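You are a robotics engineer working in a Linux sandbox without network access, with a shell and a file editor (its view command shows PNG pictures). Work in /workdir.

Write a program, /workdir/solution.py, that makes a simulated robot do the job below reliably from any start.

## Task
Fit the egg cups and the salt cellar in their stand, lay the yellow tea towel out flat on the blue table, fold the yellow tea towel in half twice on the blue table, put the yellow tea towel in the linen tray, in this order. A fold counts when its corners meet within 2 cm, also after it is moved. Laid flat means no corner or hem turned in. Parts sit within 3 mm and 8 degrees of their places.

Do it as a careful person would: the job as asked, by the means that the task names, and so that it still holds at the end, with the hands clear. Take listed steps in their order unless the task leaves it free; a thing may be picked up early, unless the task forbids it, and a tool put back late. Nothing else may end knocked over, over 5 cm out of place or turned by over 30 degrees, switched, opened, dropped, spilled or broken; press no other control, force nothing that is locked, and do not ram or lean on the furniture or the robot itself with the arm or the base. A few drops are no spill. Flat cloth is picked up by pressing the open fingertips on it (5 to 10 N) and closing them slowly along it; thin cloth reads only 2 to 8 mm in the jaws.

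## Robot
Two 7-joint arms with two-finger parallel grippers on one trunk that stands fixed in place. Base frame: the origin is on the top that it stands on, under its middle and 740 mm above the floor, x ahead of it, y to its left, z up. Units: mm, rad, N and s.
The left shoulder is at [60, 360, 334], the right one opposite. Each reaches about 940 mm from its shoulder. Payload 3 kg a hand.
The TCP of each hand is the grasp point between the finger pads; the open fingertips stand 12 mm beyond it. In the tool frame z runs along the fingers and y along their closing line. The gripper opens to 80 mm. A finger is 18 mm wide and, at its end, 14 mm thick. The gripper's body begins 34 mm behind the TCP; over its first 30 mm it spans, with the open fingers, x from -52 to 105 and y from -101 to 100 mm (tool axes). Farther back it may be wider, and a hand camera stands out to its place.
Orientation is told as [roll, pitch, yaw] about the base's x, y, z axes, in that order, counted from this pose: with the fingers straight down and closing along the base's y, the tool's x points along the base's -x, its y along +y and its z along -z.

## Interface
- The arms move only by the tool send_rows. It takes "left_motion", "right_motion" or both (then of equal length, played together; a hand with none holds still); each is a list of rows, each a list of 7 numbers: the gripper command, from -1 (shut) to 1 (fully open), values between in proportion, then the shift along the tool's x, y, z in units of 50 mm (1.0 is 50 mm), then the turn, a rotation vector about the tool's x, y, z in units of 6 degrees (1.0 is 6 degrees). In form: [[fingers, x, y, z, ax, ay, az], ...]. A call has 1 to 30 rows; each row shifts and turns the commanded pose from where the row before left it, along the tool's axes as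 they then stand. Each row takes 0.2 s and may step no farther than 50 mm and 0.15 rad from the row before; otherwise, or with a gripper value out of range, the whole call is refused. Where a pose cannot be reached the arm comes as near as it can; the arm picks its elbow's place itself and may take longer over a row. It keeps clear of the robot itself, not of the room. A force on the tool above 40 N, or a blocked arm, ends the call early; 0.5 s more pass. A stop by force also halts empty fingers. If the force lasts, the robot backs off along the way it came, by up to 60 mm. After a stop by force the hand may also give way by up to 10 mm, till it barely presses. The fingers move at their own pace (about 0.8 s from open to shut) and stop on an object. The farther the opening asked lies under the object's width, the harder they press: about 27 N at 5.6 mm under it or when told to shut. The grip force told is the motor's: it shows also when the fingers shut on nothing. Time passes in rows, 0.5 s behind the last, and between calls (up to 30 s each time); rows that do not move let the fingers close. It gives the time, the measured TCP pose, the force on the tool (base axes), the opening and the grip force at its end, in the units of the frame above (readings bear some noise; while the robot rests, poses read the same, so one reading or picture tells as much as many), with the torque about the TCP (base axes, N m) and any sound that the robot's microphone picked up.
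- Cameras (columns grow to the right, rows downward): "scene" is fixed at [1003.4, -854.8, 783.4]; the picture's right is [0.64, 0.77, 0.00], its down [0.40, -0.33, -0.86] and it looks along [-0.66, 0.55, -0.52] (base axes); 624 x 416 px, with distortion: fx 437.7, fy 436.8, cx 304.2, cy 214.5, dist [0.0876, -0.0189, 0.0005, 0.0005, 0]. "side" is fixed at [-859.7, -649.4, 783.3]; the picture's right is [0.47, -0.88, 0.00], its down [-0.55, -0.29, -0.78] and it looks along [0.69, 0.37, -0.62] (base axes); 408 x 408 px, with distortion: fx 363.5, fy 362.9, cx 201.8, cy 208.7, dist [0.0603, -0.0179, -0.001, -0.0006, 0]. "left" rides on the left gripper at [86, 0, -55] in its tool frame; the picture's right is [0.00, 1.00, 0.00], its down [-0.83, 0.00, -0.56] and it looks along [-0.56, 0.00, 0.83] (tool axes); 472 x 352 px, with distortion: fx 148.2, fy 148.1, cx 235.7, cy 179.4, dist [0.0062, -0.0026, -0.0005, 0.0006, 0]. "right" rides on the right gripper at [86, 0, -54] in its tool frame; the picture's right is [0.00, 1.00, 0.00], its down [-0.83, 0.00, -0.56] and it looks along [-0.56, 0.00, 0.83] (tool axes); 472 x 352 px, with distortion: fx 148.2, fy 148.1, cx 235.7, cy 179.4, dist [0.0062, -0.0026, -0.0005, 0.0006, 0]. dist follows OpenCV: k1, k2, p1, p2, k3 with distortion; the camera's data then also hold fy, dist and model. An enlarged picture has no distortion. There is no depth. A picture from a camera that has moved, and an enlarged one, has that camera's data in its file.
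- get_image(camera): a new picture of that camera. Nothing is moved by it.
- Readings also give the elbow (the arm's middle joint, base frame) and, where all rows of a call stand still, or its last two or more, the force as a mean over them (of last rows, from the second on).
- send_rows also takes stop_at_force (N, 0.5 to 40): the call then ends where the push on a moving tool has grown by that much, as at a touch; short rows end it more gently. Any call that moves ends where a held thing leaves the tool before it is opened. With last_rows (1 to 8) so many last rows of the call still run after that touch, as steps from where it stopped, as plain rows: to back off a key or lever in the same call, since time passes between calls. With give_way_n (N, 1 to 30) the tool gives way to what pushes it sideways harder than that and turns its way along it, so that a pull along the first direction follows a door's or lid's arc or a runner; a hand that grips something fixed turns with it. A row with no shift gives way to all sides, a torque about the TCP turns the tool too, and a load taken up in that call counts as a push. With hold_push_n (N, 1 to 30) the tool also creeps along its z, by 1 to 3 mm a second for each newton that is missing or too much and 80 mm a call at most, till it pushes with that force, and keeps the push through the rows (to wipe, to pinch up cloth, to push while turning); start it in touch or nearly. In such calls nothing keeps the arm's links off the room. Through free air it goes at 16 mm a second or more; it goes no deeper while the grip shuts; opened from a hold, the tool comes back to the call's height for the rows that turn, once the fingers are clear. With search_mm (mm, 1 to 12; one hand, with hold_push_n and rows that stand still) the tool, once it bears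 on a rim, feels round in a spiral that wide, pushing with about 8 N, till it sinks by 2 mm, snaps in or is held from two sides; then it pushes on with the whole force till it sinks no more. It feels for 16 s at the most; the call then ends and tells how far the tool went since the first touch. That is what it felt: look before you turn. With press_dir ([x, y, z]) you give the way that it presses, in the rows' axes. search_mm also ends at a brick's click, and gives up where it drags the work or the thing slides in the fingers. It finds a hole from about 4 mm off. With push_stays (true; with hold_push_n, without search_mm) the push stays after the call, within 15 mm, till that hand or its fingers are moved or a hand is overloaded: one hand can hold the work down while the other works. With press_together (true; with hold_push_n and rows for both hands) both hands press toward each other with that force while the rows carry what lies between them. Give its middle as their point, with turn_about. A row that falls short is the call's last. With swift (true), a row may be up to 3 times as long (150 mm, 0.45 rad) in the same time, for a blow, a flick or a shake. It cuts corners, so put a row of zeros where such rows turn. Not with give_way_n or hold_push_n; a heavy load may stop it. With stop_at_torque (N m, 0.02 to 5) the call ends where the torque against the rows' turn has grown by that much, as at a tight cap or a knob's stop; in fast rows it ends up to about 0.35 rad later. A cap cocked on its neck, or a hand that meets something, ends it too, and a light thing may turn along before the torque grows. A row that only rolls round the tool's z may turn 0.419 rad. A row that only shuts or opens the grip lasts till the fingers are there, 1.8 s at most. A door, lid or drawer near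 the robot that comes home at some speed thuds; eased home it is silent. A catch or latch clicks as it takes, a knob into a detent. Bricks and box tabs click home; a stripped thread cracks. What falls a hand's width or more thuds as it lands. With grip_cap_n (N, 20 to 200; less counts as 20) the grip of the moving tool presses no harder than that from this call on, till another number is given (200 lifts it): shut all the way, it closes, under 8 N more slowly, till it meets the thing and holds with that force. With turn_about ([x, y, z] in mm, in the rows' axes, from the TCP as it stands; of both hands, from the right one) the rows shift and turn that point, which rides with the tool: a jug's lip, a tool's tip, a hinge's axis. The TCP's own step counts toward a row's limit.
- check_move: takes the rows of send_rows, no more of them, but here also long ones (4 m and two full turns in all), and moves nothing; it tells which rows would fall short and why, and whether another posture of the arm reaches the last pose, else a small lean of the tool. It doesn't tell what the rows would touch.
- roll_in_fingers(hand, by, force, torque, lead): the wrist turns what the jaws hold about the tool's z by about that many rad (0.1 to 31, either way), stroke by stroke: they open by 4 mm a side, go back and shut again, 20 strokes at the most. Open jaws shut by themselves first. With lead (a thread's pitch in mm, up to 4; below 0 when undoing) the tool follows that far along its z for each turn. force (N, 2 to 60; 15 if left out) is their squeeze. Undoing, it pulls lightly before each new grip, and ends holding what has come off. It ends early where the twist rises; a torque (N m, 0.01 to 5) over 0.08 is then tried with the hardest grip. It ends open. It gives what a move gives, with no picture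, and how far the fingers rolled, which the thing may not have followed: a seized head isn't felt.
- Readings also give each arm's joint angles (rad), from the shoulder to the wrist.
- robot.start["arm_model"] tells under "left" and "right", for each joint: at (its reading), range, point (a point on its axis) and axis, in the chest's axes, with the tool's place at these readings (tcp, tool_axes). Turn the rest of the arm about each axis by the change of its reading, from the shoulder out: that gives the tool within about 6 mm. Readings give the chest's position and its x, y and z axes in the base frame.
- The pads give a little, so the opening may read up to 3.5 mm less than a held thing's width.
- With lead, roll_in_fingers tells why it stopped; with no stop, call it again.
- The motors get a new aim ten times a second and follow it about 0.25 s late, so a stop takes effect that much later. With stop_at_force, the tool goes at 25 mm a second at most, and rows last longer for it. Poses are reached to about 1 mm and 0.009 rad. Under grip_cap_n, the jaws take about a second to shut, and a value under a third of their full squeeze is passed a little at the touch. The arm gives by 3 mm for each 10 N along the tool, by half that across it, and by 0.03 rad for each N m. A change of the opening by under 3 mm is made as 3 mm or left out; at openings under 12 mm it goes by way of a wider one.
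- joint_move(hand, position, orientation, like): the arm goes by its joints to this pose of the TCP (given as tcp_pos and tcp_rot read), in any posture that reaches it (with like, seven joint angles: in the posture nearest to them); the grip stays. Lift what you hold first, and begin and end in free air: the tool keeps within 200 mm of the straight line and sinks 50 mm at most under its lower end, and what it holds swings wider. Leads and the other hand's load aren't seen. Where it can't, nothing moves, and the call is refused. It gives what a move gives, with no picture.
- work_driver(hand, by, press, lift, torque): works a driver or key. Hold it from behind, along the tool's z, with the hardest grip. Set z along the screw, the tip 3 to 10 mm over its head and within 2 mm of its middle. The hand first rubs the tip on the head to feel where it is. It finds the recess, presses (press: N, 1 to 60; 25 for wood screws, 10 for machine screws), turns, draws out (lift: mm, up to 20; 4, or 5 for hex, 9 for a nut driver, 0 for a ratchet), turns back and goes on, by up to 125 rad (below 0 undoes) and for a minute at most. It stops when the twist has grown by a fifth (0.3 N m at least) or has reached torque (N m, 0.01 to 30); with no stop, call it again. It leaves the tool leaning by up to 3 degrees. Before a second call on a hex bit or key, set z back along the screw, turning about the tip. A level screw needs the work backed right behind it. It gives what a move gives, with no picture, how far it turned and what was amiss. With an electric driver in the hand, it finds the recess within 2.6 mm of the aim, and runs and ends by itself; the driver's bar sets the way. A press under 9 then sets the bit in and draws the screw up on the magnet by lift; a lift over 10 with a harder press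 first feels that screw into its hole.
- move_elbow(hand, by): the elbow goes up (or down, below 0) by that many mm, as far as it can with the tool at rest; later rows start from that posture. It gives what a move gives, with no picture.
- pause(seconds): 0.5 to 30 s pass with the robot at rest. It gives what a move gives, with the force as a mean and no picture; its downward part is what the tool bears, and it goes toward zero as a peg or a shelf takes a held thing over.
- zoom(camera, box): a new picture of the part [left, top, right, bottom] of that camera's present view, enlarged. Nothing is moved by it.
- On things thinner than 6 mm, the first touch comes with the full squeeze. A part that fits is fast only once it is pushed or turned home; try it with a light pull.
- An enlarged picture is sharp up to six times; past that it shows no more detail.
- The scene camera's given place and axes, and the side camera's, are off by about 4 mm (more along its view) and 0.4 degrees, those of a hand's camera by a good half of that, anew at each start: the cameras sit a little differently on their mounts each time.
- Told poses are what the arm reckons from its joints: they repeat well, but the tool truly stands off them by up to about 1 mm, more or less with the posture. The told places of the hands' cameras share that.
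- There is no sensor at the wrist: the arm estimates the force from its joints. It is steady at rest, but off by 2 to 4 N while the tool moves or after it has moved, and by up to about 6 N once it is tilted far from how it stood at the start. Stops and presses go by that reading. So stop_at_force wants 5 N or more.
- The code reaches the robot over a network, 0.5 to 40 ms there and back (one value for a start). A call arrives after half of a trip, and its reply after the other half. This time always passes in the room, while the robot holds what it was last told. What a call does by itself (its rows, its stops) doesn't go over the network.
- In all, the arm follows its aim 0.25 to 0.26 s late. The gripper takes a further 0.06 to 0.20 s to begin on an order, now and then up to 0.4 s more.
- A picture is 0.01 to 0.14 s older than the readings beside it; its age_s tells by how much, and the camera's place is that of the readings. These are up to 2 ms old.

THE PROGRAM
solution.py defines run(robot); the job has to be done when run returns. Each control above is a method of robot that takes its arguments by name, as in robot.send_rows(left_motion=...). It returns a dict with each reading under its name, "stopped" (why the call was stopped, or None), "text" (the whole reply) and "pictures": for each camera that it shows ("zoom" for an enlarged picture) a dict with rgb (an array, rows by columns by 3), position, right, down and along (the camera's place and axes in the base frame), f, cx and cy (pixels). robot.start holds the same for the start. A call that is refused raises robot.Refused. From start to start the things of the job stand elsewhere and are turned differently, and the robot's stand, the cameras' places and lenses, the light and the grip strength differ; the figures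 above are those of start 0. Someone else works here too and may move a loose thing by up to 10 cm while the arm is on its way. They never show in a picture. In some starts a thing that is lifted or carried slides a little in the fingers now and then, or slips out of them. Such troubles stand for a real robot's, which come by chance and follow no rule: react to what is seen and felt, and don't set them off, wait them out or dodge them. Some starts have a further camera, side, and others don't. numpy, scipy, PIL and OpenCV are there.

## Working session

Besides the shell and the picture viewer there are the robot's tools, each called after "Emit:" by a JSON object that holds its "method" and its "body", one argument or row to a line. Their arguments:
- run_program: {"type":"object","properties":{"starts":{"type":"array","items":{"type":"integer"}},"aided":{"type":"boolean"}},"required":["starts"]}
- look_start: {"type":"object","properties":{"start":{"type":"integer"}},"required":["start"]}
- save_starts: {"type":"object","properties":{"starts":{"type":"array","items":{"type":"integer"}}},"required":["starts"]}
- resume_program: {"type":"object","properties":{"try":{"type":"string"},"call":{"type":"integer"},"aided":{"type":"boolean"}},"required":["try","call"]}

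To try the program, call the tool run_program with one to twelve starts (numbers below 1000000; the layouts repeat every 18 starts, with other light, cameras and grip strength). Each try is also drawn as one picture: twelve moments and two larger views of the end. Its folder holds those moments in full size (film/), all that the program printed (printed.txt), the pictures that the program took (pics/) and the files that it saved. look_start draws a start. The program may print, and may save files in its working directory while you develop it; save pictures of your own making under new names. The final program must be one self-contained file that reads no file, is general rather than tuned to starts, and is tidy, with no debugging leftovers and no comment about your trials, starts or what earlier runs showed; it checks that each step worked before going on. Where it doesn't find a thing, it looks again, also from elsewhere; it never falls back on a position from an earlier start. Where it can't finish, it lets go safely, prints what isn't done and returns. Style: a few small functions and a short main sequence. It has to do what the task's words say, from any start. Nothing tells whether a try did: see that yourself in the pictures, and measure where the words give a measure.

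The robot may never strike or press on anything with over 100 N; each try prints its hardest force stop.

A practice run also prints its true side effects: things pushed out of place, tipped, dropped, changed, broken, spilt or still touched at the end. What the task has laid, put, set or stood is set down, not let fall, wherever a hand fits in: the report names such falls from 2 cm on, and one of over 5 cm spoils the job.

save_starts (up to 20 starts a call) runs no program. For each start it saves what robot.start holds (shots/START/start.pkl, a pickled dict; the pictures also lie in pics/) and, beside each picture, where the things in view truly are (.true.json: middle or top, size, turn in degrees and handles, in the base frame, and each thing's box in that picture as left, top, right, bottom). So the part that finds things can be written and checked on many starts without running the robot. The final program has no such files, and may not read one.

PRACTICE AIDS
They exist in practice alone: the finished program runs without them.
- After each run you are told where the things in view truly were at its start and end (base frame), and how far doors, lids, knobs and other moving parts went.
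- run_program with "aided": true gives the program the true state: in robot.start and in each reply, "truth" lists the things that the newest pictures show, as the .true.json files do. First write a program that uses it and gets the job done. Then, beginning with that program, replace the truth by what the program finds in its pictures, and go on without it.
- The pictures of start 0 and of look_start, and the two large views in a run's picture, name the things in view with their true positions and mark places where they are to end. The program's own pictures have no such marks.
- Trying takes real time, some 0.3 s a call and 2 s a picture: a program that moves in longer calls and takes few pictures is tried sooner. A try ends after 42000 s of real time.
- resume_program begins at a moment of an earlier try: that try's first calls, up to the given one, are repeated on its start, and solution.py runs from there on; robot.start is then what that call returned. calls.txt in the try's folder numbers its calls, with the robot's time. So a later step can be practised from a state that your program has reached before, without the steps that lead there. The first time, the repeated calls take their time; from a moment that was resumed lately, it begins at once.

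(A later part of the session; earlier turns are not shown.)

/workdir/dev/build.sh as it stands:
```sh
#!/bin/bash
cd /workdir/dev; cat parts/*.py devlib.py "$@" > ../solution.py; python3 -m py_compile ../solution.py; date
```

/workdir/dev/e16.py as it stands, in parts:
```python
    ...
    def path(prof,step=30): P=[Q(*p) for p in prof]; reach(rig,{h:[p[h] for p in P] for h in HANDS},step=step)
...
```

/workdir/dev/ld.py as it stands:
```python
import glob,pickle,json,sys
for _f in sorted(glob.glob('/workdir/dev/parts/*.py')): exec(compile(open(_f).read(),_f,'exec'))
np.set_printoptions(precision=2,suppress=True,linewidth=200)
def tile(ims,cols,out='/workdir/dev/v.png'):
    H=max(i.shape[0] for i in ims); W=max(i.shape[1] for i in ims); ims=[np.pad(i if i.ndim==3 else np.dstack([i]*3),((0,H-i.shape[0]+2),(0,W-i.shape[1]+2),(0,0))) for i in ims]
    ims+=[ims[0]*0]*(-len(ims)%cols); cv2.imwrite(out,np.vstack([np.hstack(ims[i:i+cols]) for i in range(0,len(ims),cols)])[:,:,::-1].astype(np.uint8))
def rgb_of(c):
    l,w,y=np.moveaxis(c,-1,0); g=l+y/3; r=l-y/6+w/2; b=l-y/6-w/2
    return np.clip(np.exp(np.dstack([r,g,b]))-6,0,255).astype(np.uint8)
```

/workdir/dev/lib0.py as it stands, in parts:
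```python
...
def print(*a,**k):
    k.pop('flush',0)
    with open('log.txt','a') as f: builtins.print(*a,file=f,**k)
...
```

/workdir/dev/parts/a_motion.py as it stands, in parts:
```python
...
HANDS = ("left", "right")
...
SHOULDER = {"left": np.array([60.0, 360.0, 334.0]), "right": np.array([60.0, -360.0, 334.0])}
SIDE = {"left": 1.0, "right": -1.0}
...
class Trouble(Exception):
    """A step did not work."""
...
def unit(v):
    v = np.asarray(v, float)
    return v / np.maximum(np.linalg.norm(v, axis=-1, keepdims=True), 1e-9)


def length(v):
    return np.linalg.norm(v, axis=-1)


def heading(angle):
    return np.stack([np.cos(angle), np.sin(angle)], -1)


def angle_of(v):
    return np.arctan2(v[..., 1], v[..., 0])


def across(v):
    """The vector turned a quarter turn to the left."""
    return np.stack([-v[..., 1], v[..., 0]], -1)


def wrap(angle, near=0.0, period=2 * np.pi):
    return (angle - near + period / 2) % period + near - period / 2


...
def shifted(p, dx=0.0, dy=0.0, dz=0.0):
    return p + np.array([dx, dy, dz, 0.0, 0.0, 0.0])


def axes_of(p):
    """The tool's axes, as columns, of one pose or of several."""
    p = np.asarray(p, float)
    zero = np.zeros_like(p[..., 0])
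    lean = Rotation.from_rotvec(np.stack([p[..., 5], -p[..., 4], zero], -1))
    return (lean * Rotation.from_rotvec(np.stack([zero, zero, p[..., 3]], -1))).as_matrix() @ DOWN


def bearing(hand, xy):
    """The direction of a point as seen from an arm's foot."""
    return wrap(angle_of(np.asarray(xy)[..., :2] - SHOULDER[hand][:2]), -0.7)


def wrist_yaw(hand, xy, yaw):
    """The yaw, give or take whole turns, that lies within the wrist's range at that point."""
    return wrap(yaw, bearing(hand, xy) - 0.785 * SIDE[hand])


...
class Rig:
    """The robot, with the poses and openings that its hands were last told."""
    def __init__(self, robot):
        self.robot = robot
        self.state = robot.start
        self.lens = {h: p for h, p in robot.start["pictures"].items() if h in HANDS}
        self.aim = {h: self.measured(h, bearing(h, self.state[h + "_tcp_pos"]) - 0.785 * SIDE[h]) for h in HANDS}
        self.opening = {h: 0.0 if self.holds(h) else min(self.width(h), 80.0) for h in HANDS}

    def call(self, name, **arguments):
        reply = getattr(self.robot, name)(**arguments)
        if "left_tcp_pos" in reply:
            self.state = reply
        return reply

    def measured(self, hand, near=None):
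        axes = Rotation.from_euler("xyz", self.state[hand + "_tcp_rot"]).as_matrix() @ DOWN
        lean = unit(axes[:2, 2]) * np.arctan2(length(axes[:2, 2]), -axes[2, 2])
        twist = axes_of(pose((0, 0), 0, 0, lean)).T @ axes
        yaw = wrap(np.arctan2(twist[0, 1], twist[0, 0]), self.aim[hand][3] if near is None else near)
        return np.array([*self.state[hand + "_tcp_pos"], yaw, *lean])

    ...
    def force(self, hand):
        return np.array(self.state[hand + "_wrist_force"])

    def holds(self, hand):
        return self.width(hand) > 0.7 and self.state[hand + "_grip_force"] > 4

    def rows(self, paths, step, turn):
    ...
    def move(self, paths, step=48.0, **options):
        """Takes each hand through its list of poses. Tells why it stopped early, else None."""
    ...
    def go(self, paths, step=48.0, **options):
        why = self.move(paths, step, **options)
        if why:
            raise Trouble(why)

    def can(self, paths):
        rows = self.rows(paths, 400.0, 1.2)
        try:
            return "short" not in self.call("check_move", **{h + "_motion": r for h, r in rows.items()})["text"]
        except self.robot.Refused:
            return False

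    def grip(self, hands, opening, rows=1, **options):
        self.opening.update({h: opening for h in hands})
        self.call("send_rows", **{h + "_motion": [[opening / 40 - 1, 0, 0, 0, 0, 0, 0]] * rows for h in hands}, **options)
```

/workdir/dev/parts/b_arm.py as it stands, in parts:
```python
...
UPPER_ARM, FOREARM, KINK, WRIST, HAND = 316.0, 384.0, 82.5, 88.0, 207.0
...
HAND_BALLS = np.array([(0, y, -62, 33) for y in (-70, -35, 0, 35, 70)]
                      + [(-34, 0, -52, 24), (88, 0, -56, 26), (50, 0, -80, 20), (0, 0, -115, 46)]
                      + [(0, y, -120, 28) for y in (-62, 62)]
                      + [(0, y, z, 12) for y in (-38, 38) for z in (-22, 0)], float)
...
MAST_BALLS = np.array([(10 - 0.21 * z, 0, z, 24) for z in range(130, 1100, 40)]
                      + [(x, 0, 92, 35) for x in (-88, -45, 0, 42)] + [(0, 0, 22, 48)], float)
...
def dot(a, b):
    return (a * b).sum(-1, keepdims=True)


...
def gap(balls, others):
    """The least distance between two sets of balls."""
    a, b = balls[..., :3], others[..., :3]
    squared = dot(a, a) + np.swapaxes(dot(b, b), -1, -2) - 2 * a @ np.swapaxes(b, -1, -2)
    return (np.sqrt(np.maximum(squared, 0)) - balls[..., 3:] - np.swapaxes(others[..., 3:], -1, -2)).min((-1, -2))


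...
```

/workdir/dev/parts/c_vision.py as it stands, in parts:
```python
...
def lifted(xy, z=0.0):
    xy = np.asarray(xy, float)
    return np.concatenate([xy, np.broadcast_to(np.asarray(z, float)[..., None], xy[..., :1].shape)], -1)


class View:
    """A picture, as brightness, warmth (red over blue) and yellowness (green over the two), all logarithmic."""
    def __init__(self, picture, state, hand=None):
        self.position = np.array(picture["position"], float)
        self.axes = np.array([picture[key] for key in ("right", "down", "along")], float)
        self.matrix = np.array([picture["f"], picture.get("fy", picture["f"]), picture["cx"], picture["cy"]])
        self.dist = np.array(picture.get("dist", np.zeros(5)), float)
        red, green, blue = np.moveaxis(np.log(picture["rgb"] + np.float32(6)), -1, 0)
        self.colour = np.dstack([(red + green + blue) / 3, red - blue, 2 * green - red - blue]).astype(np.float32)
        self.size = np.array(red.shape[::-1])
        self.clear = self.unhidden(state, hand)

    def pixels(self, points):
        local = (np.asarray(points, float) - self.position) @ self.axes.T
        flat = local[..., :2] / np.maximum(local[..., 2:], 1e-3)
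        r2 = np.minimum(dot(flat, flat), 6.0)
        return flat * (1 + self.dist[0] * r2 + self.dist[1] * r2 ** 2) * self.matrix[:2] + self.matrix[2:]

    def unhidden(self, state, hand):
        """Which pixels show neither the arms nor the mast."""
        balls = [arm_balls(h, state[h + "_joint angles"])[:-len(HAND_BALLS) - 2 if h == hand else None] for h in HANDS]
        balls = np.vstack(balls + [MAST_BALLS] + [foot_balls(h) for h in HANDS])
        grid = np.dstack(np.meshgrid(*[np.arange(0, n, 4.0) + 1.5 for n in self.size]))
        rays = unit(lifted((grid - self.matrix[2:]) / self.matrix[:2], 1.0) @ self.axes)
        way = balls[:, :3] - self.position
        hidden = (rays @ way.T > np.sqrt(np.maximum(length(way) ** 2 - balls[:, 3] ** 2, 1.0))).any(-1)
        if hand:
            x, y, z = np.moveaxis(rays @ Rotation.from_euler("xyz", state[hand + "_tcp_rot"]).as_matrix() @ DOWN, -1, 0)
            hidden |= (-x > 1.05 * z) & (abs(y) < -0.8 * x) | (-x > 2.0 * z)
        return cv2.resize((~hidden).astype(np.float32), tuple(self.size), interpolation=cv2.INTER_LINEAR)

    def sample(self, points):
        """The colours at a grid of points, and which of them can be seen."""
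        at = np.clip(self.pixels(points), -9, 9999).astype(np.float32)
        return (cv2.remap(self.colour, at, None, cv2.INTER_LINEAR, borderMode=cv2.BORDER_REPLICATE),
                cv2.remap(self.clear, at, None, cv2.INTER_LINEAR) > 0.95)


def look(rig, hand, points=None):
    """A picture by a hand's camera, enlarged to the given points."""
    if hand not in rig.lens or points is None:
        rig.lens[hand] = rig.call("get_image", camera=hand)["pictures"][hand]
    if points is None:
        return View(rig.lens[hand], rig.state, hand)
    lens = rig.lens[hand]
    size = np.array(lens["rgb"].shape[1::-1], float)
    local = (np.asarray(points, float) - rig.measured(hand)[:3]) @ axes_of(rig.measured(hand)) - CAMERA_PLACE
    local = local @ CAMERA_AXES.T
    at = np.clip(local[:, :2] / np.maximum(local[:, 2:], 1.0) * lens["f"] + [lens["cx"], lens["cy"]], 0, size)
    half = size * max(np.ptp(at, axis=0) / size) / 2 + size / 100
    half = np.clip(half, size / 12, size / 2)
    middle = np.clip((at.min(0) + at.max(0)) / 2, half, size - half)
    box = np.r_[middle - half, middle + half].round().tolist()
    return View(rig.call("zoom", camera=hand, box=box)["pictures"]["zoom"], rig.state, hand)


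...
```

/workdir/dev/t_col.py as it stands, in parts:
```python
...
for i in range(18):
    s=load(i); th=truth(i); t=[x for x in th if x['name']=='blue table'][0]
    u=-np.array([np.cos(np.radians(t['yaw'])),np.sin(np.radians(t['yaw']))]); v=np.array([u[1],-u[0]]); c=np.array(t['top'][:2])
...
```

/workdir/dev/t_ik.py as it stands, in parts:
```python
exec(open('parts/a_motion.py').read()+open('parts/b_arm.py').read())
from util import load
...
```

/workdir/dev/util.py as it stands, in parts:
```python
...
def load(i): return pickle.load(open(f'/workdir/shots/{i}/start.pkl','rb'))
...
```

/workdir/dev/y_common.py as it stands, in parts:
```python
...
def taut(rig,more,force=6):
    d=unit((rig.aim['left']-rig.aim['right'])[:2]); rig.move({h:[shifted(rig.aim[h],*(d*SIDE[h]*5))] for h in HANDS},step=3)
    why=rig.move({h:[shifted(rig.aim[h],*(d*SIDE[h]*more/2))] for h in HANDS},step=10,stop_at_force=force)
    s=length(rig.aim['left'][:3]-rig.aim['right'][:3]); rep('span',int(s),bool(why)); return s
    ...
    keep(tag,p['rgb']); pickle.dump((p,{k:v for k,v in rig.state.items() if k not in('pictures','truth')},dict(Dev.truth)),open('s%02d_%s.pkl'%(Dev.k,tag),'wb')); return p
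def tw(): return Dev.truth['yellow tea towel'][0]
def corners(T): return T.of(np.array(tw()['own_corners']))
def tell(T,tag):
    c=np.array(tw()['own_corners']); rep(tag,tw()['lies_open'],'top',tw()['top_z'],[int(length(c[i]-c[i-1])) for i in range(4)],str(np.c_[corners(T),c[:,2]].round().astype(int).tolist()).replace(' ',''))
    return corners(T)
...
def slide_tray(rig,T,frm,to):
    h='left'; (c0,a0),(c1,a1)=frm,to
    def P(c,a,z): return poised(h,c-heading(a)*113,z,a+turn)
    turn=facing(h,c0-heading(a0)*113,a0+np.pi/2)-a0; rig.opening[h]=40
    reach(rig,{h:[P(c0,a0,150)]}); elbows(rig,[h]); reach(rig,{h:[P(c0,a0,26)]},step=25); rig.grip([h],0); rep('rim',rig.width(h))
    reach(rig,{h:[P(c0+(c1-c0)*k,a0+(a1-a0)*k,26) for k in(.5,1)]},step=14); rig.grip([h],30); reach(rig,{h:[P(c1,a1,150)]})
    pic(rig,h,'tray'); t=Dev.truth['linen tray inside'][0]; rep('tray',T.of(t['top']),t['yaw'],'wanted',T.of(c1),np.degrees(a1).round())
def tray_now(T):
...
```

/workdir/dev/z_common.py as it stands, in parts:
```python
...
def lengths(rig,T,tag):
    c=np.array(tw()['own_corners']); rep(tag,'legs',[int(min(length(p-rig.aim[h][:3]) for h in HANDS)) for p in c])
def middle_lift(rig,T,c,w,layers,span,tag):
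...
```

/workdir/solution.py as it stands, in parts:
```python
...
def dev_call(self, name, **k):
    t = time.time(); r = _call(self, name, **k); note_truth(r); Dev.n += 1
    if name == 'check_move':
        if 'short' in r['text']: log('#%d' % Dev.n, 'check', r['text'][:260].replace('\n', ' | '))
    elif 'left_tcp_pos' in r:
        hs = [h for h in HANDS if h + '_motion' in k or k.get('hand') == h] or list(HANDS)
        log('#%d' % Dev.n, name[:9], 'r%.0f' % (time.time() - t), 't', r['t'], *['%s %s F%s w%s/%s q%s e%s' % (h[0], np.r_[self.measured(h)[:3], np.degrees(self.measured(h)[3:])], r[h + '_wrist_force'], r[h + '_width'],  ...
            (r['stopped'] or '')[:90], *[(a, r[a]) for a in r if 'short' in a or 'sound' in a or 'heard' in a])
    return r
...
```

```bash
cd /workdir/dev; python3 - <<'EOF'
s=open('parts/a_motion.py').read()
s=s.replace('''        return self.width(hand) > 0.7 and self.state[hand + "_grip_force"] > 4
''','''        return self.opening[hand] == 0 and self.width(hand) > 0.8
''')
s=s.replace('''        self.opening = {h: 0.0 if self.holds(h) else min(self.width(h), 80.0) for h in HANDS}
''','''        self.opening = {h: min(self.width(h), 80.0) if self.width(h) > 15 else 0.0 for h in HANDS}
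''')
s=s.replace('''        why = self.move(paths, step, **options)
        if why:
            raise Trouble(why)
''','''        """Like move, but sees to it that the hands arrive."""
        for _ in range(3):
            why = self.move(paths, step, **options)
            if why and "short" not in why and "left the tool" not in why:
                raise Trouble(why)
            if all(length(self.measured(h)[:3] - path[-1][:3]) < 4 for h, path in paths.items()):
                return
            self.aim.update({h: self.measured(h) for h in paths})
            paths = {h: path[-1:] for h, path in paths.items()}
        raise Trouble("a hand cannot get to its place")

    def shift(self, hands, dx=0.0, dy=0.0, dz=0.0, step=48.0):
        self.go({h: [shifted(self.aim[h], dx, dy, dz)] for h in hands}, step)

    def raise_elbows(self, hands=HANDS):
        """Brings back up the elbows that have swung out to a side."""
        for h in hands:
            elbow = (self.state[h + "_elbow"] - SHOULDER[h])[:2]
            if abs(across(heading(bearing(h, self.aim[h]))) @ elbow) > 35:
                self.call("move_elbow", hand=h, by=200)

    def jaws(self, openings, drift=None, **options):
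        """Takes the fingers through lists of openings; the hands drift by so much for each millimetre of these."""
        rows = {h: [] for h in openings}
        for h, widths in openings.items():
            for width in widths:
                shift = np.r_[drift[h] * (width - self.opening[h]), 0.0] if drift else np.zeros(3)
                rows[h].append([float(width) / 40 - 1, *(shift @ axes_of(self.aim[h]) / 50).tolist(), 0, 0, 0])
                self.opening[h], self.aim[h] = float(width), shifted(self.aim[h], *shift)
        why = self.call("send_rows", **{h + "_motion": r for h, r in rows.items()}, **options)["stopped"]
        if why or options:
            self.aim.update({h: self.measured(h) for h in rows})
        return why
''')
i=s.index("    def grip(self"); s=s[:i]+'''    def grip(self, hands, opening, **options):
        return self.jaws({h: [opening] for h in hands}, **options)
'''
open('parts/a_motion.py','w').write(s)
EOF
cat > parts/d_table.py <<'EOF'


# ---------------------------------------------------------------- the table

TABLE_HALF = np.array([375.0, 625.0])
TRAY_HALF = np.array([117.5, 162.5])


def inside(points, centre, angle, half):
    """How far points lie inside a rectangle."""
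    return (half - abs((points - centre) @ np.array([heading(angle), across(heading(angle))]).T)).min(-1)


def tip_drop(p):
    """How far the fingertips stand under the TCP."""
    return 12 * np.cos(length(p[..., 4:])) + 9 * np.sin(abs(dot(p[..., 4:], heading(p[..., 3]))[..., 0]))


def strain(hand, poses):
    """By how much poses leave the arm too folded, too stretched, or with its elbow far behind the shoulder."""
    along = axes_of(poses)[..., 2]
    flange = poses[..., :3] - HAND * along - SHOULDER[hand]
    wrist = flange - WRIST * unit(flange - dot(flange, along) * along)
    span = length(wrist)
    bend = np.arccos(np.clip((span ** 2 + 327 ** 2 - 393 ** 2) / (654 * span), -1, 1))
    elbow = 327 * np.cos(np.arctan2(wrist[..., 2], length(wrist[..., :2])) + bend)
    return np.maximum(0, np.maximum(250 - span, span - 675)) + np.maximum(0, -110 - elbow)


def hand_balls(poses):
    centres = poses[..., None, :3] + HAND_BALLS[:, :3] @ np.swapaxes(axes_of(poses), -1, -2)
    return lifted(centres, HAND_BALLS[:, 3])


class Table:
    """The blue table, with a frame of its own: x toward its front edge, y along it to the left."""

    def __init__(self, centre, angle):
        self.centre, self.angle = np.asarray(centre, float), angle
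        self.axes = np.array([heading(angle), across(heading(angle))])
        self.obstacles = MAST_BALLS
        self.tray = None

    def at(self, xy):
        return self.centre + np.asarray(xy, float) @ self.axes

    def of(self, point):
        return (np.asarray(point, float)[..., :2] - self.centre) @ self.axes.T

    def pose(self, hand, xy, z, yaw, free=False):
        """A pose that leans no more than the arm needs: along its heading or, if free, along the arm."""
        xy = self.at(xy)
        yaw = wrist_yaw(hand, xy, yaw + self.angle)
        leans = np.arange(-0.62 - min(z, 200) / 500, 0.36 + min(z, 400) / 450, 0.02).round(2)
        leans = np.r_[0.0, leans]
        poses = np.tile(pose(xy, z, yaw), (len(leans), 1))
        poses[:, 4:] = leans[:, None] * heading(bearing(hand, xy) if free else yaw)
        crowding = np.maximum(0, 8 - gap(hand_balls(poses), self.obstacles))
        return poses[np.argmin(strain(hand, poses) + 3 * crowding + 10 * abs(leans))]

    def facing(self, hand, xy, yaw):
        """Of the two headings along a line, the one that suits the arm and turns the hand toward the other."""
        def cost(y):
            return strain(hand, self.pose(hand, xy, 15, y)) + abs(wrap(y + SIDE[hand] * np.pi / 2))
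        return min((yaw, yaw + np.pi), key=cost)

    def pair(self, centre, span, z, turn=0.0):
        """Poses of the hands face to face: side by side, or after a quarter turn with the left one nearer."""
        way = heading(np.pi / 2 + turn) * span / 2
        return {h: self.pose(h, centre + SIDE[h] * way, z, turn - SIDE[h] * np.pi / 2, z > 100) for h in HANDS}

    def grid(self, low, high, step):
        return np.dstack(np.meshgrid(*[np.arange(a, b, step) for a, b in zip(low, high)], indexing="ij"))


def follow(rig, pairs, step=48.0):
    rig.go({h: [pair[h] for pair in pairs] for h in pairs[0]}, step)


def lift(rig, table, hands, z, step=48.0):
    """Takes hands straight up, if they are lower than that."""
    low = [h for h in hands if rig.aim[h][2] < z - 1]
    poses = {h: table.pose(h, table.of(rig.aim[h]), z, rig.aim[h][3] - table.angle) for h in low}
    if low:
        rig.go({h: [np.r_[p[:3], rig.aim[h][3], p[4:]]] for h, p in poses.items()}, step)


def swing(rig, hand, goal, radius, z):
    """Takes a hand to a pose on an arc round its own foot."""
    start = rig.aim[hand]
    first, last = bearing(hand, start), bearing(hand, goal)
    shares = np.linspace(0, 1, int(abs(last - first) / 0.45) + 2)[1:-1]
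    lean = np.clip((z - 450) / 550, 0, 0.55)
    arc = [pose(SHOULDER[hand][:2] + heading(b) * radius, z, start[3] + (goal[3] - start[3]) * k, heading(b) * lean)
           for k, b in zip(shares, first + (last - first) * shares)]
    rig.go({hand: arc + [goal]})
    rig.raise_elbows([hand])


def top_view(views, points):
    """The colours at a grid of points, each from the views that look down on it most steeply, less the table's."""
    total, weights = 0.0, 1e-12
    for view in views:
        colour, seen = view.sample(points)
        if seen.sum() > 50:
            bare = seen & (colour[..., 1] < np.percentile(colour[seen, 1], 15) + 0.1)
            weight = seen * unit(view.position - points)[..., 2] ** 12
            total, weights = total + weight[..., None] * (colour - np.median(colour[bare], axis=0)), weights + weight
    return (total / np.atleast_3d(weights) + np.zeros(points.shape)).astype(np.float32), weights > 1e-9


def disc(radius):
    return cv2.getStructuringElement(cv2.MORPH_ELLIPSE, (2 * radius + 1, 2 * radius + 1))


def main_part(mask, weights):
    """The connected part of a mask that has the most weight, with its holes filled."""
    labels, count = ndimage.label(mask)
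    if not count:
        return mask > 0
    return ndimage.binary_fill_holes(labels == 1 + np.argmax(ndimage.sum(weights, labels, range(1, count + 1))))
EOF
cat > parts/f_towel.py <<'EOF'


# ---------------------------------------------------------------- seeing the towel

TOWEL = np.array([350.0, 505.0])
FRONT, MIDDLE = TABLE_HALF[0], 100.0
QUARTERS = np.array([(-1, 1), (1, 1), (1, -1), (-1, -1)], float)


class Patch:
    """The points of the table's frame that the towel covers."""

    def __init__(self, grid, mask):
        self.points = grid[mask]
        self.area = mask.sum() * (grid[1, 0, 0] - grid[0, 0, 0]) ** 2
        if self.area < 5000:
            raise Trouble("the towel is not to be seen")
        self.edge = grid[mask & ~ndimage.binary_erosion(mask)]

    def farthest(self, way):
        return self.edge[np.argmax(self.edge @ np.asarray(way, float))]

    def inward(self, tip):
        return unit(self.points[length(self.points - tip) < 50].mean(0) - tip)

    def corners(self):
        """Near left, far left, far right and near right."""
        return np.array([self.farthest(way) for way in QUARTERS])


def towel_on_table(rig, table, hands=HANDS):
    """The towel, as those hands see it from where they are."""
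    views = []
    for h in hands:
        y = table.of(rig.aim[h])[1]
        field = [(x, y + SIDE[h] * dy) for x in (-110, 400) for dy in (-215, 150)]
        views.append(look(rig, h, lifted(table.at(field))))
    grid = table.grid((-160, -330), (FRONT - 1, 560), 2.0)
    colour, seen = top_view(views, lifted(table.at(grid)))
    free = seen & (inside(grid, *table.tray, TRAY_HALF) < -5)
    yellow = (free & (colour[..., 1] > 0.6) & (colour[..., 2] > 0.25)).astype(np.uint8)
    cloth = (free & (colour[..., 1] > 0.25)).astype(np.uint8) & cv2.dilate(yellow, disc(14))
    return Patch(grid, main_part(cv2.morphologyEx(cloth, cv2.MORPH_OPEN, disc(1)), yellow))


def survey(rig, table, hands=HANDS, middle=MIDDLE):
    """Looks down on the towel from over its two ends."""
    lift(rig, table, hands, 130)
    rig.go({h: [table.pose(h, (190, middle + 215 * SIDE[h]), 300, -SIDE[h] * np.pi / 2)] for h in hands})
    rig.raise_elbows(hands)
    return towel_on_table(rig, table, hands)


def towel_in_heap(rig, table):
    """The towel as the right hand sees it beside the table."""
    grid = table.grid((-400, -1300), (420, -450), 3.0)
    colour, seen = look(rig, "right").sample(lifted(table.at(grid), 6.0))
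    colour = colour - np.median(colour[seen], axis=0) * [0, 1, 1]
    yellow = (seen & (colour[..., 1] > 0.05) & (colour[..., 2] > 0.2)).astype(np.uint8)
    yellow = cv2.morphologyEx(yellow, cv2.MORPH_OPEN, disc(1))
    return Patch(grid, main_part(cv2.morphologyEx(yellow, cv2.MORPH_CLOSE, disc(6)), yellow))


# ---------------------------------------------------------------- handling the towel

def pinch(rig, table, spots, opening, layers=1, force=7.0, roll=0.0, sweep=0.0):
    """Presses the open fingertips on the cloth, closes them slowly and lifts it a little.

    Each hand has a spot: its point, and the way along which it closes. With roll, the finger that this way
    points from is the lower one; with sweep, it does that much more of the closing than the other.
    """
    poses, drift = {}, {}
    for h, (point, way) in spots.items():
        yaw = wrap(angle_of(way) + np.pi / 2, rig.aim[h][3] - table.angle, np.pi)
        poses[h] = table.pose(h, point, 15, yaw)
        poses[h][2] = tip_drop(poses[h]) + 2.5 + 1.2 * layers
        poses[h][4:] += roll * way @ table.axes
        drift[h] = -sweep / 2 * way @ table.axes
        rig.opening[h] = opening
    rig.go({h: [shifted(p, dz=80), shifted(p, dz=30)] for h, p in poses.items()})
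    rig.raise_elbows(poses)
    rig.move({h: [p] for h, p in poses.items()}, step=7.0)
    for _ in range(4):
        rig.opening.update({h: min(rig.width(h), opening) for h in poses})
        count = max(int((max(rig.opening[h] for h in poses) - 12) / 4), 0)
        steps = {h: np.linspace(w, min(w, 12), count + 1) for h in poses for w in [rig.opening[h]]}
        if not rig.jaws({h: [s[0]] * 4 + [*s, 0, 0] for h, s in steps.items()}, drift, hold_push_n=force):
            break
    rig.opening.update(dict.fromkeys(poses, 0.0))
    rig.shift(poses, dz=40, step=14.0)
    return all(rig.holds(h) for h in poses)


def pinch_tip(rig, table, hand, patch, tip, depth=22.0):
    """Takes a pointed end of the towel between the fingers."""
    inward = patch.inward(tip)
    point = tip + depth * inward
    rig.opening[hand] = 50.0
    rig.go({hand: [table.pose(hand, point, 130, table.facing(hand, point, angle_of(inward)))]})
    return pinch(rig, table, {hand: (point, across(inward))}, 50.0, force=6.0)


def hold(rig, table):
    """The middle, the span and the turn of the line between the hands."""
    left, right = table.of(rig.aim["left"]), table.of(rig.aim["right"])
    return (left + right) / 2, length(left - right), wrap(angle_of(left - right) - np.pi / 2)


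def check_hold(rig, hands=HANDS):
    if not all(rig.holds(h) for h in hands):
        raise Trouble("the towel slipped out of the fingers")


def stretch(rig, table, most):
    """Draws the hands apart till the towel is taut. Tells their span."""
    centre, span, turn = hold(rig, table)
    z = rig.aim["left"][2]
    rig.move({h: [p] for h, p in table.pair(centre, span + 10, z, turn).items()}, step=3.0)
    rig.move({h: [p] for h, p in table.pair(centre, most, z, turn).items()}, step=10.0, stop_at_force=6.0)
    check_hold(rig)
    return hold(rig, table)[1]


def lay(rig, table, span, profile, y=MIDDLE, step=32.0):
    """Takes the hands, side by side, through a list of x and z."""
    follow(rig, [table.pair(np.array([x, y]), span, z) for x, z in profile], step)
    check_hold(rig)


def let_go(rig, table, hands=HANDS, opening=40.0):
    """Lowers the hands that hold the towel, opens them and lifts them."""
    held = [h for h in hands if rig.holds(h) and rig.aim[h][2] > 46]
    if held:
        rig.go({h: [np.r_[p[:3], rig.aim[h][3], p[4:]]] for h in held
                for p in [table.pose(h, table.of(rig.aim[h]), 45, rig.aim[h][3] - table.angle)]}, step=30.0)
    rig.grip(hands, opening)
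    lift(rig, table, hands, 130)


def fetch_towel(rig, table):
    """Takes the towel from its heap and draws it over the front edge onto the blue table."""
    hand = "right"
    foot = table.of(SHOULDER[hand])
    for attempt in range(5):
        spot = np.array([20.0 - 40 * (attempt % 3), -830.0])
        lift(rig, table, [hand], 200)
        swing(rig, hand, table.pose(hand, spot, 330, angle_of(spot - foot), True), 430, 330)
        heap = towel_in_heap(rig, table)
        awkward = np.maximum(0, abs(length(heap.edge - foot) - 490) - 150)
        tip = heap.edge[np.argmax(length(heap.edge - heap.points.mean(0)) - 3 * awkward)]
        inward = heap.inward(tip)
        point = tip + (22 + 10 * attempt) * inward
        yaw = wrap(angle_of(inward), angle_of(point - foot) + 0.4, np.pi)
        rig.go({hand: [table.pose(hand, point, 150, yaw)]})
        if pinch(rig, table, {hand: (point, across(inward))}, 56.0, layers=3, force=6.0):
            break
    else:
        raise Trouble("the towel cannot be picked up")
    out = heading(bearing(hand, rig.aim[hand]))
    lift(rig, table, [hand], 200)
    rig.go({hand: [pose(SHOULDER[hand][:2] + out * r, z, rig.aim[hand][3], out * lean)
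                   for r, z, lean in ((max(340, length(point - foot) - 60), 480, 0.1), (400, 740, 0.5))]})
    rig.raise_elbows([hand])
    swing(rig, hand, table.pose(hand, (FRONT + 45, -70), 700, 1.2, True), 440, 750)
    rig.go({hand: [table.pose(hand, xy, z, 1.2, z > 100) for xy, z in
                   (((FRONT + 55, 120), 450), ((FRONT + 50, 150), 330), ((30, 50), 300), ((-10, 40), 130))]}, step=42.0)
    check_hold(rig, [hand])
    let_go(rig, table, [hand])


def hold_diagonal(rig, table, way):
    """Gets two opposite corners into the hands: the lowest point of the hanging towel is always a corner."""
    for _ in range(5):
        patch = survey(rig, table)
        tip = patch.farthest(way) if way else patch.edge[np.argmax(length(patch.edge - patch.points.mean(0)))]
        way = None
        rig.go({"right": [table.pose("right", (230, -260), 330, np.pi / 2, True)]})
        if not pinch_tip(rig, table, "left", patch, tip):
            let_go(rig, table, ["left"])
            continue
        lift(rig, table, ["left"], 150)
        rig.go({"left": [table.pose("left", xy, z, -1.0, True) for xy, z in (((200, 60), 480), ((230, -40), 670))]})
        rig.raise_elbows(["left"])
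        rig.go({"left": [table.pose("left", xy, z, -1.0, True) for xy, z in (((235, -50), 610), ((130, 350), 340))]}, 40.0)
        check_hold(rig, ["left"])
        patch = survey(rig, table, ["right"], 60.0)
        tip = patch.farthest((0.25, -1.0))
        if length(tip - table.of(rig.aim["left"])) > 250 and pinch_tip(rig, table, "right", patch, tip):
            lift(rig, table, ["right"], 120)
            follow(rig, [table.pair(np.array([190.0, MIDDLE]), 380, 340)])
            rig.raise_elbows()
            span = stretch(rig, table, 585)
            if span > 540:
                return span
            lay(rig, table, span - 20, [(90, 300), (300, 110)])
        let_go(rig, table)
        way = (0.0, -1.0)
    raise Trouble("two opposite corners of the towel cannot be got")


def lay_out(rig, table, inward):
    """Lets the towel hang from the long edge between the hands, and lays it down by drawing it along."""
    lift(rig, table, HANDS, 90)
    follow(rig, [table.pair(np.array([200.0, MIDDLE]), min(hold(rig, table)[1], 430), 390)])
    rig.raise_elbows()
    span = stretch(rig, table, 500) - 4
    if span < 420:
        raise Trouble("the hands do not hold the long edge of the towel")
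    if inward:
        lay(rig, table, span, [(FRONT + 50, 390), (FRONT + 50, 190), (FRONT - 15, 165), (85, 60), (40, 30), (25, 22)])
    else:
        lay(rig, table, span, [(0, 390), (-20, 355), (35, 318), (310, 50), (340, 22)])
    smooth_out(rig, table, np.array([-1.0 if inward else 1.0, 0.0]))


def smooth_out(rig, table, way):
    """Lets go of the corners so that their hems come to lie outward."""
    way = way @ table.axes
    rig.move({h: [np.r_[rig.aim[h][:2], tip_drop(rig.aim[h]) + 2, rig.aim[h][3:]]] for h in HANDS}, step=2.0)
    rig.jaws({h: [14, 23, 32, 41, 50] for h in HANDS}, dict.fromkeys(HANDS, way / 2))
    rig.shift(HANDS, dz=30)


def pinch_corners(rig, table, patch, far):
    """Takes the two near or the two far corners."""
    for attempt in range(4):
        corners = patch.corners()
        ends = dict(zip(HANDS, corners[[1, 2] if far else [0, 3]]))
        along = unit(ends["right"] - ends["left"])
        inward = across(along) * (-1 if far else 1)
        spots = {h: (ends[h] + SIDE[h] * along * (13 + 4 * attempt) + inward * 21, inward) for h in HANDS}
        rig.go({h: [table.pose(h, spots[h][0], 130, angle_of(along * SIDE[h]))] for h in HANDS})
        if pinch(rig, table, spots, 50.0 + 2 * attempt, force=5.0, roll=0.025):
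            return
        let_go(rig, table)
        patch = survey(rig, table)
    raise Trouble("the corners of the towel cannot be picked up")


def misfit(patch, size):
    """How far the towel's corners lie from those of a rectangle of that size, at most."""
    corners = patch.corners() - patch.corners().mean(0)
    ideal = QUARTERS * size / 2
    turn = np.arctan2((across(ideal) * corners).sum(), (ideal * corners).sum())
    return length(ideal @ np.array([heading(turn), across(heading(turn))]) - corners).max()


def lies_flat(patch):
    return misfit(patch, TOWEL) < 11 and patch.area > 0.96 * TOWEL.prod()


def flatten(rig, table, way):
    """Lays the towel out flat, however it lies on the table."""
    span = hold_diagonal(rig, table, way)
    lay(rig, table, span - 12, [(80, 310), (90, 265), (210, 170), (325, 75)])
    rig.raise_elbows()
    rig.shift(["left"], *np.array([-10.0, -25.0]) @ table.axes, -25)
    let_go(rig, table, ["left"])
    for attempt in range(3):
        patch = survey(rig, table, ["left"], 40.0)
        if pinch_tip(rig, table, "left", patch, patch.farthest((-0.9, 0.45)), 22.0 + 5 * attempt):
            break
        let_go(rig, table, ["left"])
    check_hold(rig)
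    lay_out(rig, table, True)
    for attempt in range(5):
        patch = survey(rig, table)
        if lies_flat(patch):
            return patch
        if patch.area < 0.6 * TOWEL.prod():
            break
        pinch_corners(rig, table, patch, attempt % 2 == 0)
        lay_out(rig, table, attempt % 2 == 1)
    raise Trouble("the towel does not lie flat")


def pinch_middle(rig, table, patch, layers, force=7.0):
    """Takes the towel by the line that halves it, with the left hand near and the right one far."""
    corners = patch.corners()
    near, far = corners[[0, 3]].mean(0), corners[[1, 2]].mean(0)
    way = unit(far - near)
    near, far = near + way * max(14, min(28, length(far - near) - 222)), far - way * 14
    follow(rig, [table.pair((near + far) / 2, max(length(far - near), 260), 200, turn) for turn in (0.4, 0.8, 1.2, 1.57)])
    spots = {"left": (near, across(way)), "right": (far, across(way))}
    pinch(rig, table, spots, 58.0 if layers == 1 else 80.0, layers, force)
    check_hold(rig)


def lay_hanging(rig, table, drop, end, floor=0.0):
    """Lifts the towel, which hangs that far, out beyond the front edge and draws it in till the hands are at end."""
    centre, span, turn = hold(rig, table)
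    follow(rig, [table.pair(centre, span + 2, z, turn) for z in (drop / 2, drop + 45 + floor)])
    rig.raise_elbows()
    out = np.array([FRONT + 50, end[1]])
    follow(rig, [table.pair(centre + (out - centre) * k * k, span + 2, drop + 45 + floor, turn * (1 - k))
                 for k in np.linspace(0, 1, 7)[1:]], 40.0)
    rig.raise_elbows()
    check_hold(rig)
    lay(rig, table, span + 2, [(FRONT + 50, drop * 0.55 + floor), (FRONT - 10, drop * 0.45 + floor),
                               (end[0] + 70, 55 + floor), (end[0] + 20, 30 + floor), (end[0], 22 + floor)], end[1], 28.0)


def release_fold(rig, table):
    """Opens the fingers and strokes the fold down flat."""
    rig.grip(HANDS, 22.0)
    rig.shift(HANDS, *np.array([-45.0, 0.0]) @ table.axes, -2, step=12.0)
    lift(rig, table, HANDS, 90)


def pinch_fold(rig, table, patch, layers, depth=22.0, opening=44.0, force=7.0, sweep=1.0, roll=None):
    """Takes the folded towel by the ends of its fold, which is its near edge."""
    corners = patch.corners()
    along = unit(corners[3] - corners[0])
    inward = across(along)
    insets = dict(zip(HANDS, (max(14, min(28, length(corners[3] - corners[0]) - 222)), -14)))
    spots = {}
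    for h, corner in zip(HANDS, corners[[0, 3]]):
        point = corner + along * insets[h]
        beside = patch.edge[abs((patch.edge - point) @ along) < 10]
        spots[h] = (point + inward * (((beside - point) @ inward).min() + depth - opening / 2), inward)
    rig.go({h: [table.pose(h, spots[h][0], 130, angle_of(along * SIDE[h]))] for h in HANDS})
    pinch(rig, table, spots, opening, layers, force, 1.2 * layers / 54 if roll is None else roll, sweep)
    check_hold(rig)
EOF
cat > devlib.py <<'EOF'

# ======================= development only
import os, time, builtins, traceback, pickle
np.set_printoptions(precision=1, suppress=True, linewidth=200, formatter={'float': lambda v: '%.1f' % v, 'int': lambda v: '%d' % v})
def log(*a):
    with open('log.txt', 'a') as f: builtins.print(*a, file=f)
def rep(*a):
    log('REP',*a)
    with open('rep.txt','a') as f: builtins.print(*a,file=f)
def S(a): return str(np.round(np.asarray(a,float)).astype(int).tolist()).replace(' ','')
try: START = int(os.getcwd().split('start')[-1])
except Exception: START = 0
VAR = START // 18
class Dev:
    truth = {}; n = 0; t0 = time.time(); k = 0; tag = ''; table = None; cams = {}
def note_truth(r):
    for name in {t['name'] for t in r.get('truth') or []}:
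        Dev.truth[name] = [t for t in r['truth'] if t['name'] == name]
_call = Rig.call
def dev_call(self, name, **k):
    t = time.time(); r = _call(self, name, **k); note_truth(r); Dev.n += 1
    if name == 'check_move':
        if 'short' in r['text']: log('#%d' % Dev.n, 'check', r['text'][:260].replace('\n', ' | '))
    elif name in ('zoom','get_image'):
        p=next(iter(r['pictures'].values())) if name=='get_image' else r['pictures']['zoom']; Dev.k+=1; f='s%02d_%s_%s'%(Dev.k,Dev.tag,k['camera'][0])
        cv2.imwrite(f+'.png',np.ascontiguousarray(p['rgb'][:,:,::-1])); log('#%d'%Dev.n,f)
        pickle.dump(({a:b for a,b in p.items() if a!='rgb'},{a:b for a,b in self.state.items() if a not in('pictures','truth')},dict(Dev.truth)),open(f+'.pkl','wb'))
    elif 'left_tcp_pos' in r:
        hs = [h for h in HANDS if h + '_motion' in k or k.get('hand') == h] or list(HANDS); T=Dev.table
        def P(h):
            m=self.measured(h); return np.r_[T.of(m),m[2],np.degrees(m[3]-T.angle),np.degrees(m[4:]@T.axes.T)] if T else np.r_[m[:3],np.degrees(m[3:])]
        log('#%d' % Dev.n, name[:9], 't', r['t'], *['%s %s F%s w%s/%s q%s e%s' % (h[0], P(h), S(r[h + '_wrist_force']), r[h + '_width'], r[h + '_grip_force'], str([round(v, 2) for v in r[h + '_joint angles']]).replace(' ', ''), S(r[h + '_elbow'])) for h in hs],
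            (r['stopped'] or '')[:90], *[(a, r[a]) for a in r if 'short' in a or 'sound' in a or 'heard' in a])
        if r['stopped'] and 'its limit' in r['stopped']: rep('!%s #%d'%(r['stopped'].split(' at ')[1][:5],Dev.n),Dev.tag)
    return r
Rig.call = dev_call
def snap(rig, tag, xy=(190,100), z=0, r=380, cam='scene'):
    old=Dev.tag; Dev.tag=tag
    if cam not in Dev.cams: Dev.cams[cam] = rig.robot.start['pictures'].get(cam) or rig.call('get_image', camera=cam)['pictures'][cam]
    p = Dev.cams[cam]; d = np.r_[Dev.table.at(xy),z] - p['position']; z = d @ p['along']; u = p['f'] * (d @ p['right']) / z + p['cx']; v = p['f'] * (d @ p['down']) / z + p['cy']; w = p['f'] * r / z
    H, W = p['rgb'].shape[:2]; w=min(w,W/2); u=np.clip(u,w,W-w); v=np.clip(v,w*H/W,H-w*H/W)
    rig.call('zoom', camera=cam, box=[float(u - w), float(v - w * H / W), float(u + w), float(v + w * H / W)]); Dev.tag=old
def guarded(f):
    def run(robot):
        note_truth(robot.start)
        try: f(robot)
        except Exception as e:
            log(traceback.format_exc()); rep('EXC #%d'%Dev.n, repr(e)[:150], [x.name for x in traceback.extract_tb(e.__traceback__)][2:])
        log('REAL', int(time.time() - Dev.t0))
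    return run
def true_table():
    t=Dev.truth['blue table'][0]; Dev.table=Table(t['top'][:2],wrap(np.radians(t['yaw'])+np.pi/2)); return Dev.table
def tw(): return Dev.truth['yellow tea towel'][0]
def tc(): c=np.array(tw()['own_corners']); return np.c_[Dev.table.of(c),c[:,2]]
def tell(tag,*more):
    if 'yellow tea towel' not in Dev.truth: return rep(tag,*more)
    c=tc(); rep(tag,'#%d'%Dev.n,tw()['lies_open'],'top',int(tw()['top_z']),S([length(c[i]-c[i-1]) for i in range(4)]),*more); log('corners',S(c))
def gaps(): c=tc(); return S([length(c[i]-c[j]) for i,j in((0,3),(1,2),(0,1),(2,3),(0,2),(1,3))])
def watch(name,after=None):
    f=globals()[name]
    def g(*a,**k):
        old=Dev.tag; Dev.tag=name if name not in('survey','towel_on_table','pinch','stretch') else old; log('>>',name)
        try: r=f(*a,**k)
        finally: Dev.tag=old
        if after: after(r,*a,**k)
        return r
    globals()[name]=g
EOF
cat > e20.py <<'EOF'
def true_tray(T):
    t=Dev.truth['linen tray inside'][0]; return T.of(t['top']),wrap(np.radians(t['yaw'])-T.angle+np.pi/2,0,np.pi)
def slide_tray(rig,T,to):
    h='left'; (c0,a0),(c1,a1)=T.tray,to
    def P(c,a,z): return T.pose(h,c-heading(a+np.pi/2)*113,z,a+turn)
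    turn=T.facing(h,c0-heading(a0+np.pi/2)*113,a0)-a0; rig.opening[h]=40
    rig.go({h:[P(c0,a0,150)]}); rig.raise_elbows([h]); rig.go({h:[P(c0,a0,26)]},step=25); rig.grip([h],0)
    rig.go({h:[P(c0+(c1-c0)*k,a0+(a1-a0)*k,26) for k in(.5,1)]},step=14); rig.grip([h],30); rig.go({h:[P(c1,a1,150)]}); T.tray=to
TRAY_HALF=np.array([162.5,117.5])
def w_survey(p,rig,T,hands=HANDS,*a):
    c=tc(); tell('sv',len(hands),'A%.2f'%(p.area/TOWEL.prod()),'mis%d'%misfit(p,TOWEL),'err',S([length(c[:,:2]-x).min() for x in p.corners()]),S([length(p.corners()[i]-p.corners()[i-1]) for i in range(4)]))
watch('survey',w_survey)
watch('pinch',lambda r,rig,T,spots,*a,**k: rep('pinch',Dev.tag,*[rig.width(h) for h in spots]))
watch('stretch',lambda r,*a: rep('span',int(r)))
watch('pinch_tip',lambda r,rig,T,h,p,tip,*a: rep('tip',S(tip),'err',int(length(tc()[:,:2]-tip).min())))
for n in 'fetch_towel hold_diagonal lay_out pinch_corners flatten pinch_middle pinch_fold lay_hanging'.split(): watch(n)
_smooth=smooth_out
def smooth_out(rig,T,way):
    V=VAR%3; w=way@T.axes
    if V==0: return _smooth(rig,T,way)
    rig.move({h:[np.r_[rig.aim[h][:2],tip_drop(rig.aim[h])+3,rig.aim[h][3:]]] for h in HANDS},step=3.)
    if V==1:
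        rig.jaws({h:[0,0,0,14,22,30,38,46,54,54] for h in HANDS},dict.fromkeys(HANDS,w/2),hold_push_n=4.)
    else:
        rig.grip(HANDS,30.)
        rig.move({h:[rig.aim[h]]*4+[shifted(rig.aim[h],*(-w*14)),shifted(rig.aim[h],*(w*18))] for h in HANDS},step=7.,hold_push_n=4.)
    rig.aim.update({h:rig.measured(h) for h in HANDS}); rig.shift(HANDS,dz=30)
def legs(rig,tag):
    snap(rig,tag,hold(rig,Dev.table)[0],30,260); c=np.array(tw()['own_corners']); rep(tag,'legs',S([min(length(p-rig.aim[h][:3]) for h in HANDS) for p in c]))
GV=[dict(),dict(depth=30,sweep=0),dict(depth=14,opening=36),dict(depth=34,opening=60),dict(roll=0),dict(force=12,roll=.03,depth=26,opening=50,sweep=.6)]
@guarded
def run(robot):
    rig=Rig(robot); T=true_table(); T.tray=true_tray(T); slide_tray(rig,T,(np.array([180.,505]),0.))
    rig.go({'left':[T.pose('left',(150,380),300,-np.pi/2)]})
    fetch_towel(rig,T); snap(rig,'fetched'); tell('fetched')
    try: p=flatten(rig,T,(1,.25))
    except Trouble as e:
        rep('TROUBLE #%d'%Dev.n,e); let_go(rig,T); p=survey(rig,T)
        if p.area<.9*TOWEL.prod(): p=flatten(rig,T,None)
    snap(rig,'flat'); pinch_middle(rig,T,p,1); lay_hanging(rig,T,250,(115,100)); release_fold(rig,T); p=survey(rig,T); rep('F1',gaps())
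    for i in range(3):
        F=(7,12,18)[(VAR+i)%3]; pinch_middle(rig,T,p,2,F); legs(rig,'tent%d'%F)
        if i==2: break
        rig.shift(HANDS,dz=-30,step=14); rig.grip(HANDS,40.); lift(rig,T,HANDS,200); c,s,a=hold(rig,T); follow(rig,[T.pair(c,300,220,t) for t in(1.2,.8,.4,0)])
        p=survey(rig,T); G=(VAR+i)%6; pinch_fold(rig,T,p,2,**GV[G]); lift(rig,T,HANDS,150); stretch(rig,T,330); lay_hanging(rig,T,250,(115,100)); release_fold(rig,T); p=survey(rig,T); rep('G%d_2'%G,gaps())
    lay_hanging(rig,T,175,(195,20)); release_fold(rig,T); p=survey(rig,T,middle=20); rep('F2',gaps()); snap(rig,'f2',(260,20),0,220)
    for i in range(2):
        G=(VAR+i*3)%6; pinch_fold(rig,T,p,4,**GV[G]); lay_hanging(rig,T,175,(195,20)); release_fold(rig,T); p=survey(rig,T,middle=20); rep('G%d_4'%G,gaps()); snap(rig,'g',(260,20),0,220)
EOF
sed -i 's/^TRAY_HALF = .*/TRAY_HALF = np.array([162.5, 117.5])/' parts/d_table.py; sed -i '/^TRAY_HALF=/d' e20.py
./build.sh e20.py
cat > t_h.py <<'EOF'
exec(open('/workdir/dev/ld.py').read()); import util
for i in (2,12,0,13):
    th=util.truth(i); t=[x for x in th if x['name']=='blue table'][0]; T=Table(t['top'][:2],wrap(np.radians(t['yaw'])+np.pi/2)); r=[x for x in th if x['name']=='linen tray inside'][0]
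    print(i,T.angle,T.of(SHOULDER['left']),T.of(SHOULDER['right']),r,wrap(np.radians(r['yaw'])-T.angle+np.pi/2,0,np.pi))
ims=[]
for f in sorted(glob.glob('/workdir/runs/01[56]_*/s*heap.pkl')):
    p,st,tr=pickle.load(open(f,'rb')); t=tr['blue table'][0]; T=Table(t['top'][:2],wrap(np.radians(t['yaw'])+np.pi/2))
    class R: pass
    look=lambda *a: View(p,st,'right'); h=towel_in_heap(None,T); im=p['rgb'].copy()
    for x,y in look().pixels(lifted(T.at(h.edge),6.)).astype(int): im[min(max(y,0),351),min(max(x,0),471)]=(255,0,0)
    ims.append(im[:260,60:412])
tile(ims,4)
EOF
python3 t_h.py
```

```text
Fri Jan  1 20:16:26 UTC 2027
2 0.0 [-150.  460.] [-150. -260.] {'name': 'linen tray inside', 'top': [361.0, 365.0, 5.0], 'size': [219.0, 309.0], 'yaw': -89.0} 0.01745329251994332
12 -0.7853981633974483 [-272.24  -53.03] [ 236.88 -562.15] {'name': 'linen tray inside', 'top': [583.0, 343.0, 5.0], 'size': [219.0, 309.0], 'yaw': -126.0} 0.15707963267948966
0 -0.7853981633974483 [-322.44   -2.83] [ 186.68 -511.95] {'name': 'linen tray inside', 'top': [587.0, 361.0, 5.0], 'size': [219.0, 309.0], 'yaw': -141.0} -0.10471975511965992
13 0.0 [-150.  460.] [-150. -260.] {'name': 'linen tray inside', 'top': [366.0, 241.0, 5.0], 'size': [219.0, 309.0], 'yaw': -113.0} -0.4014257279586959
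```

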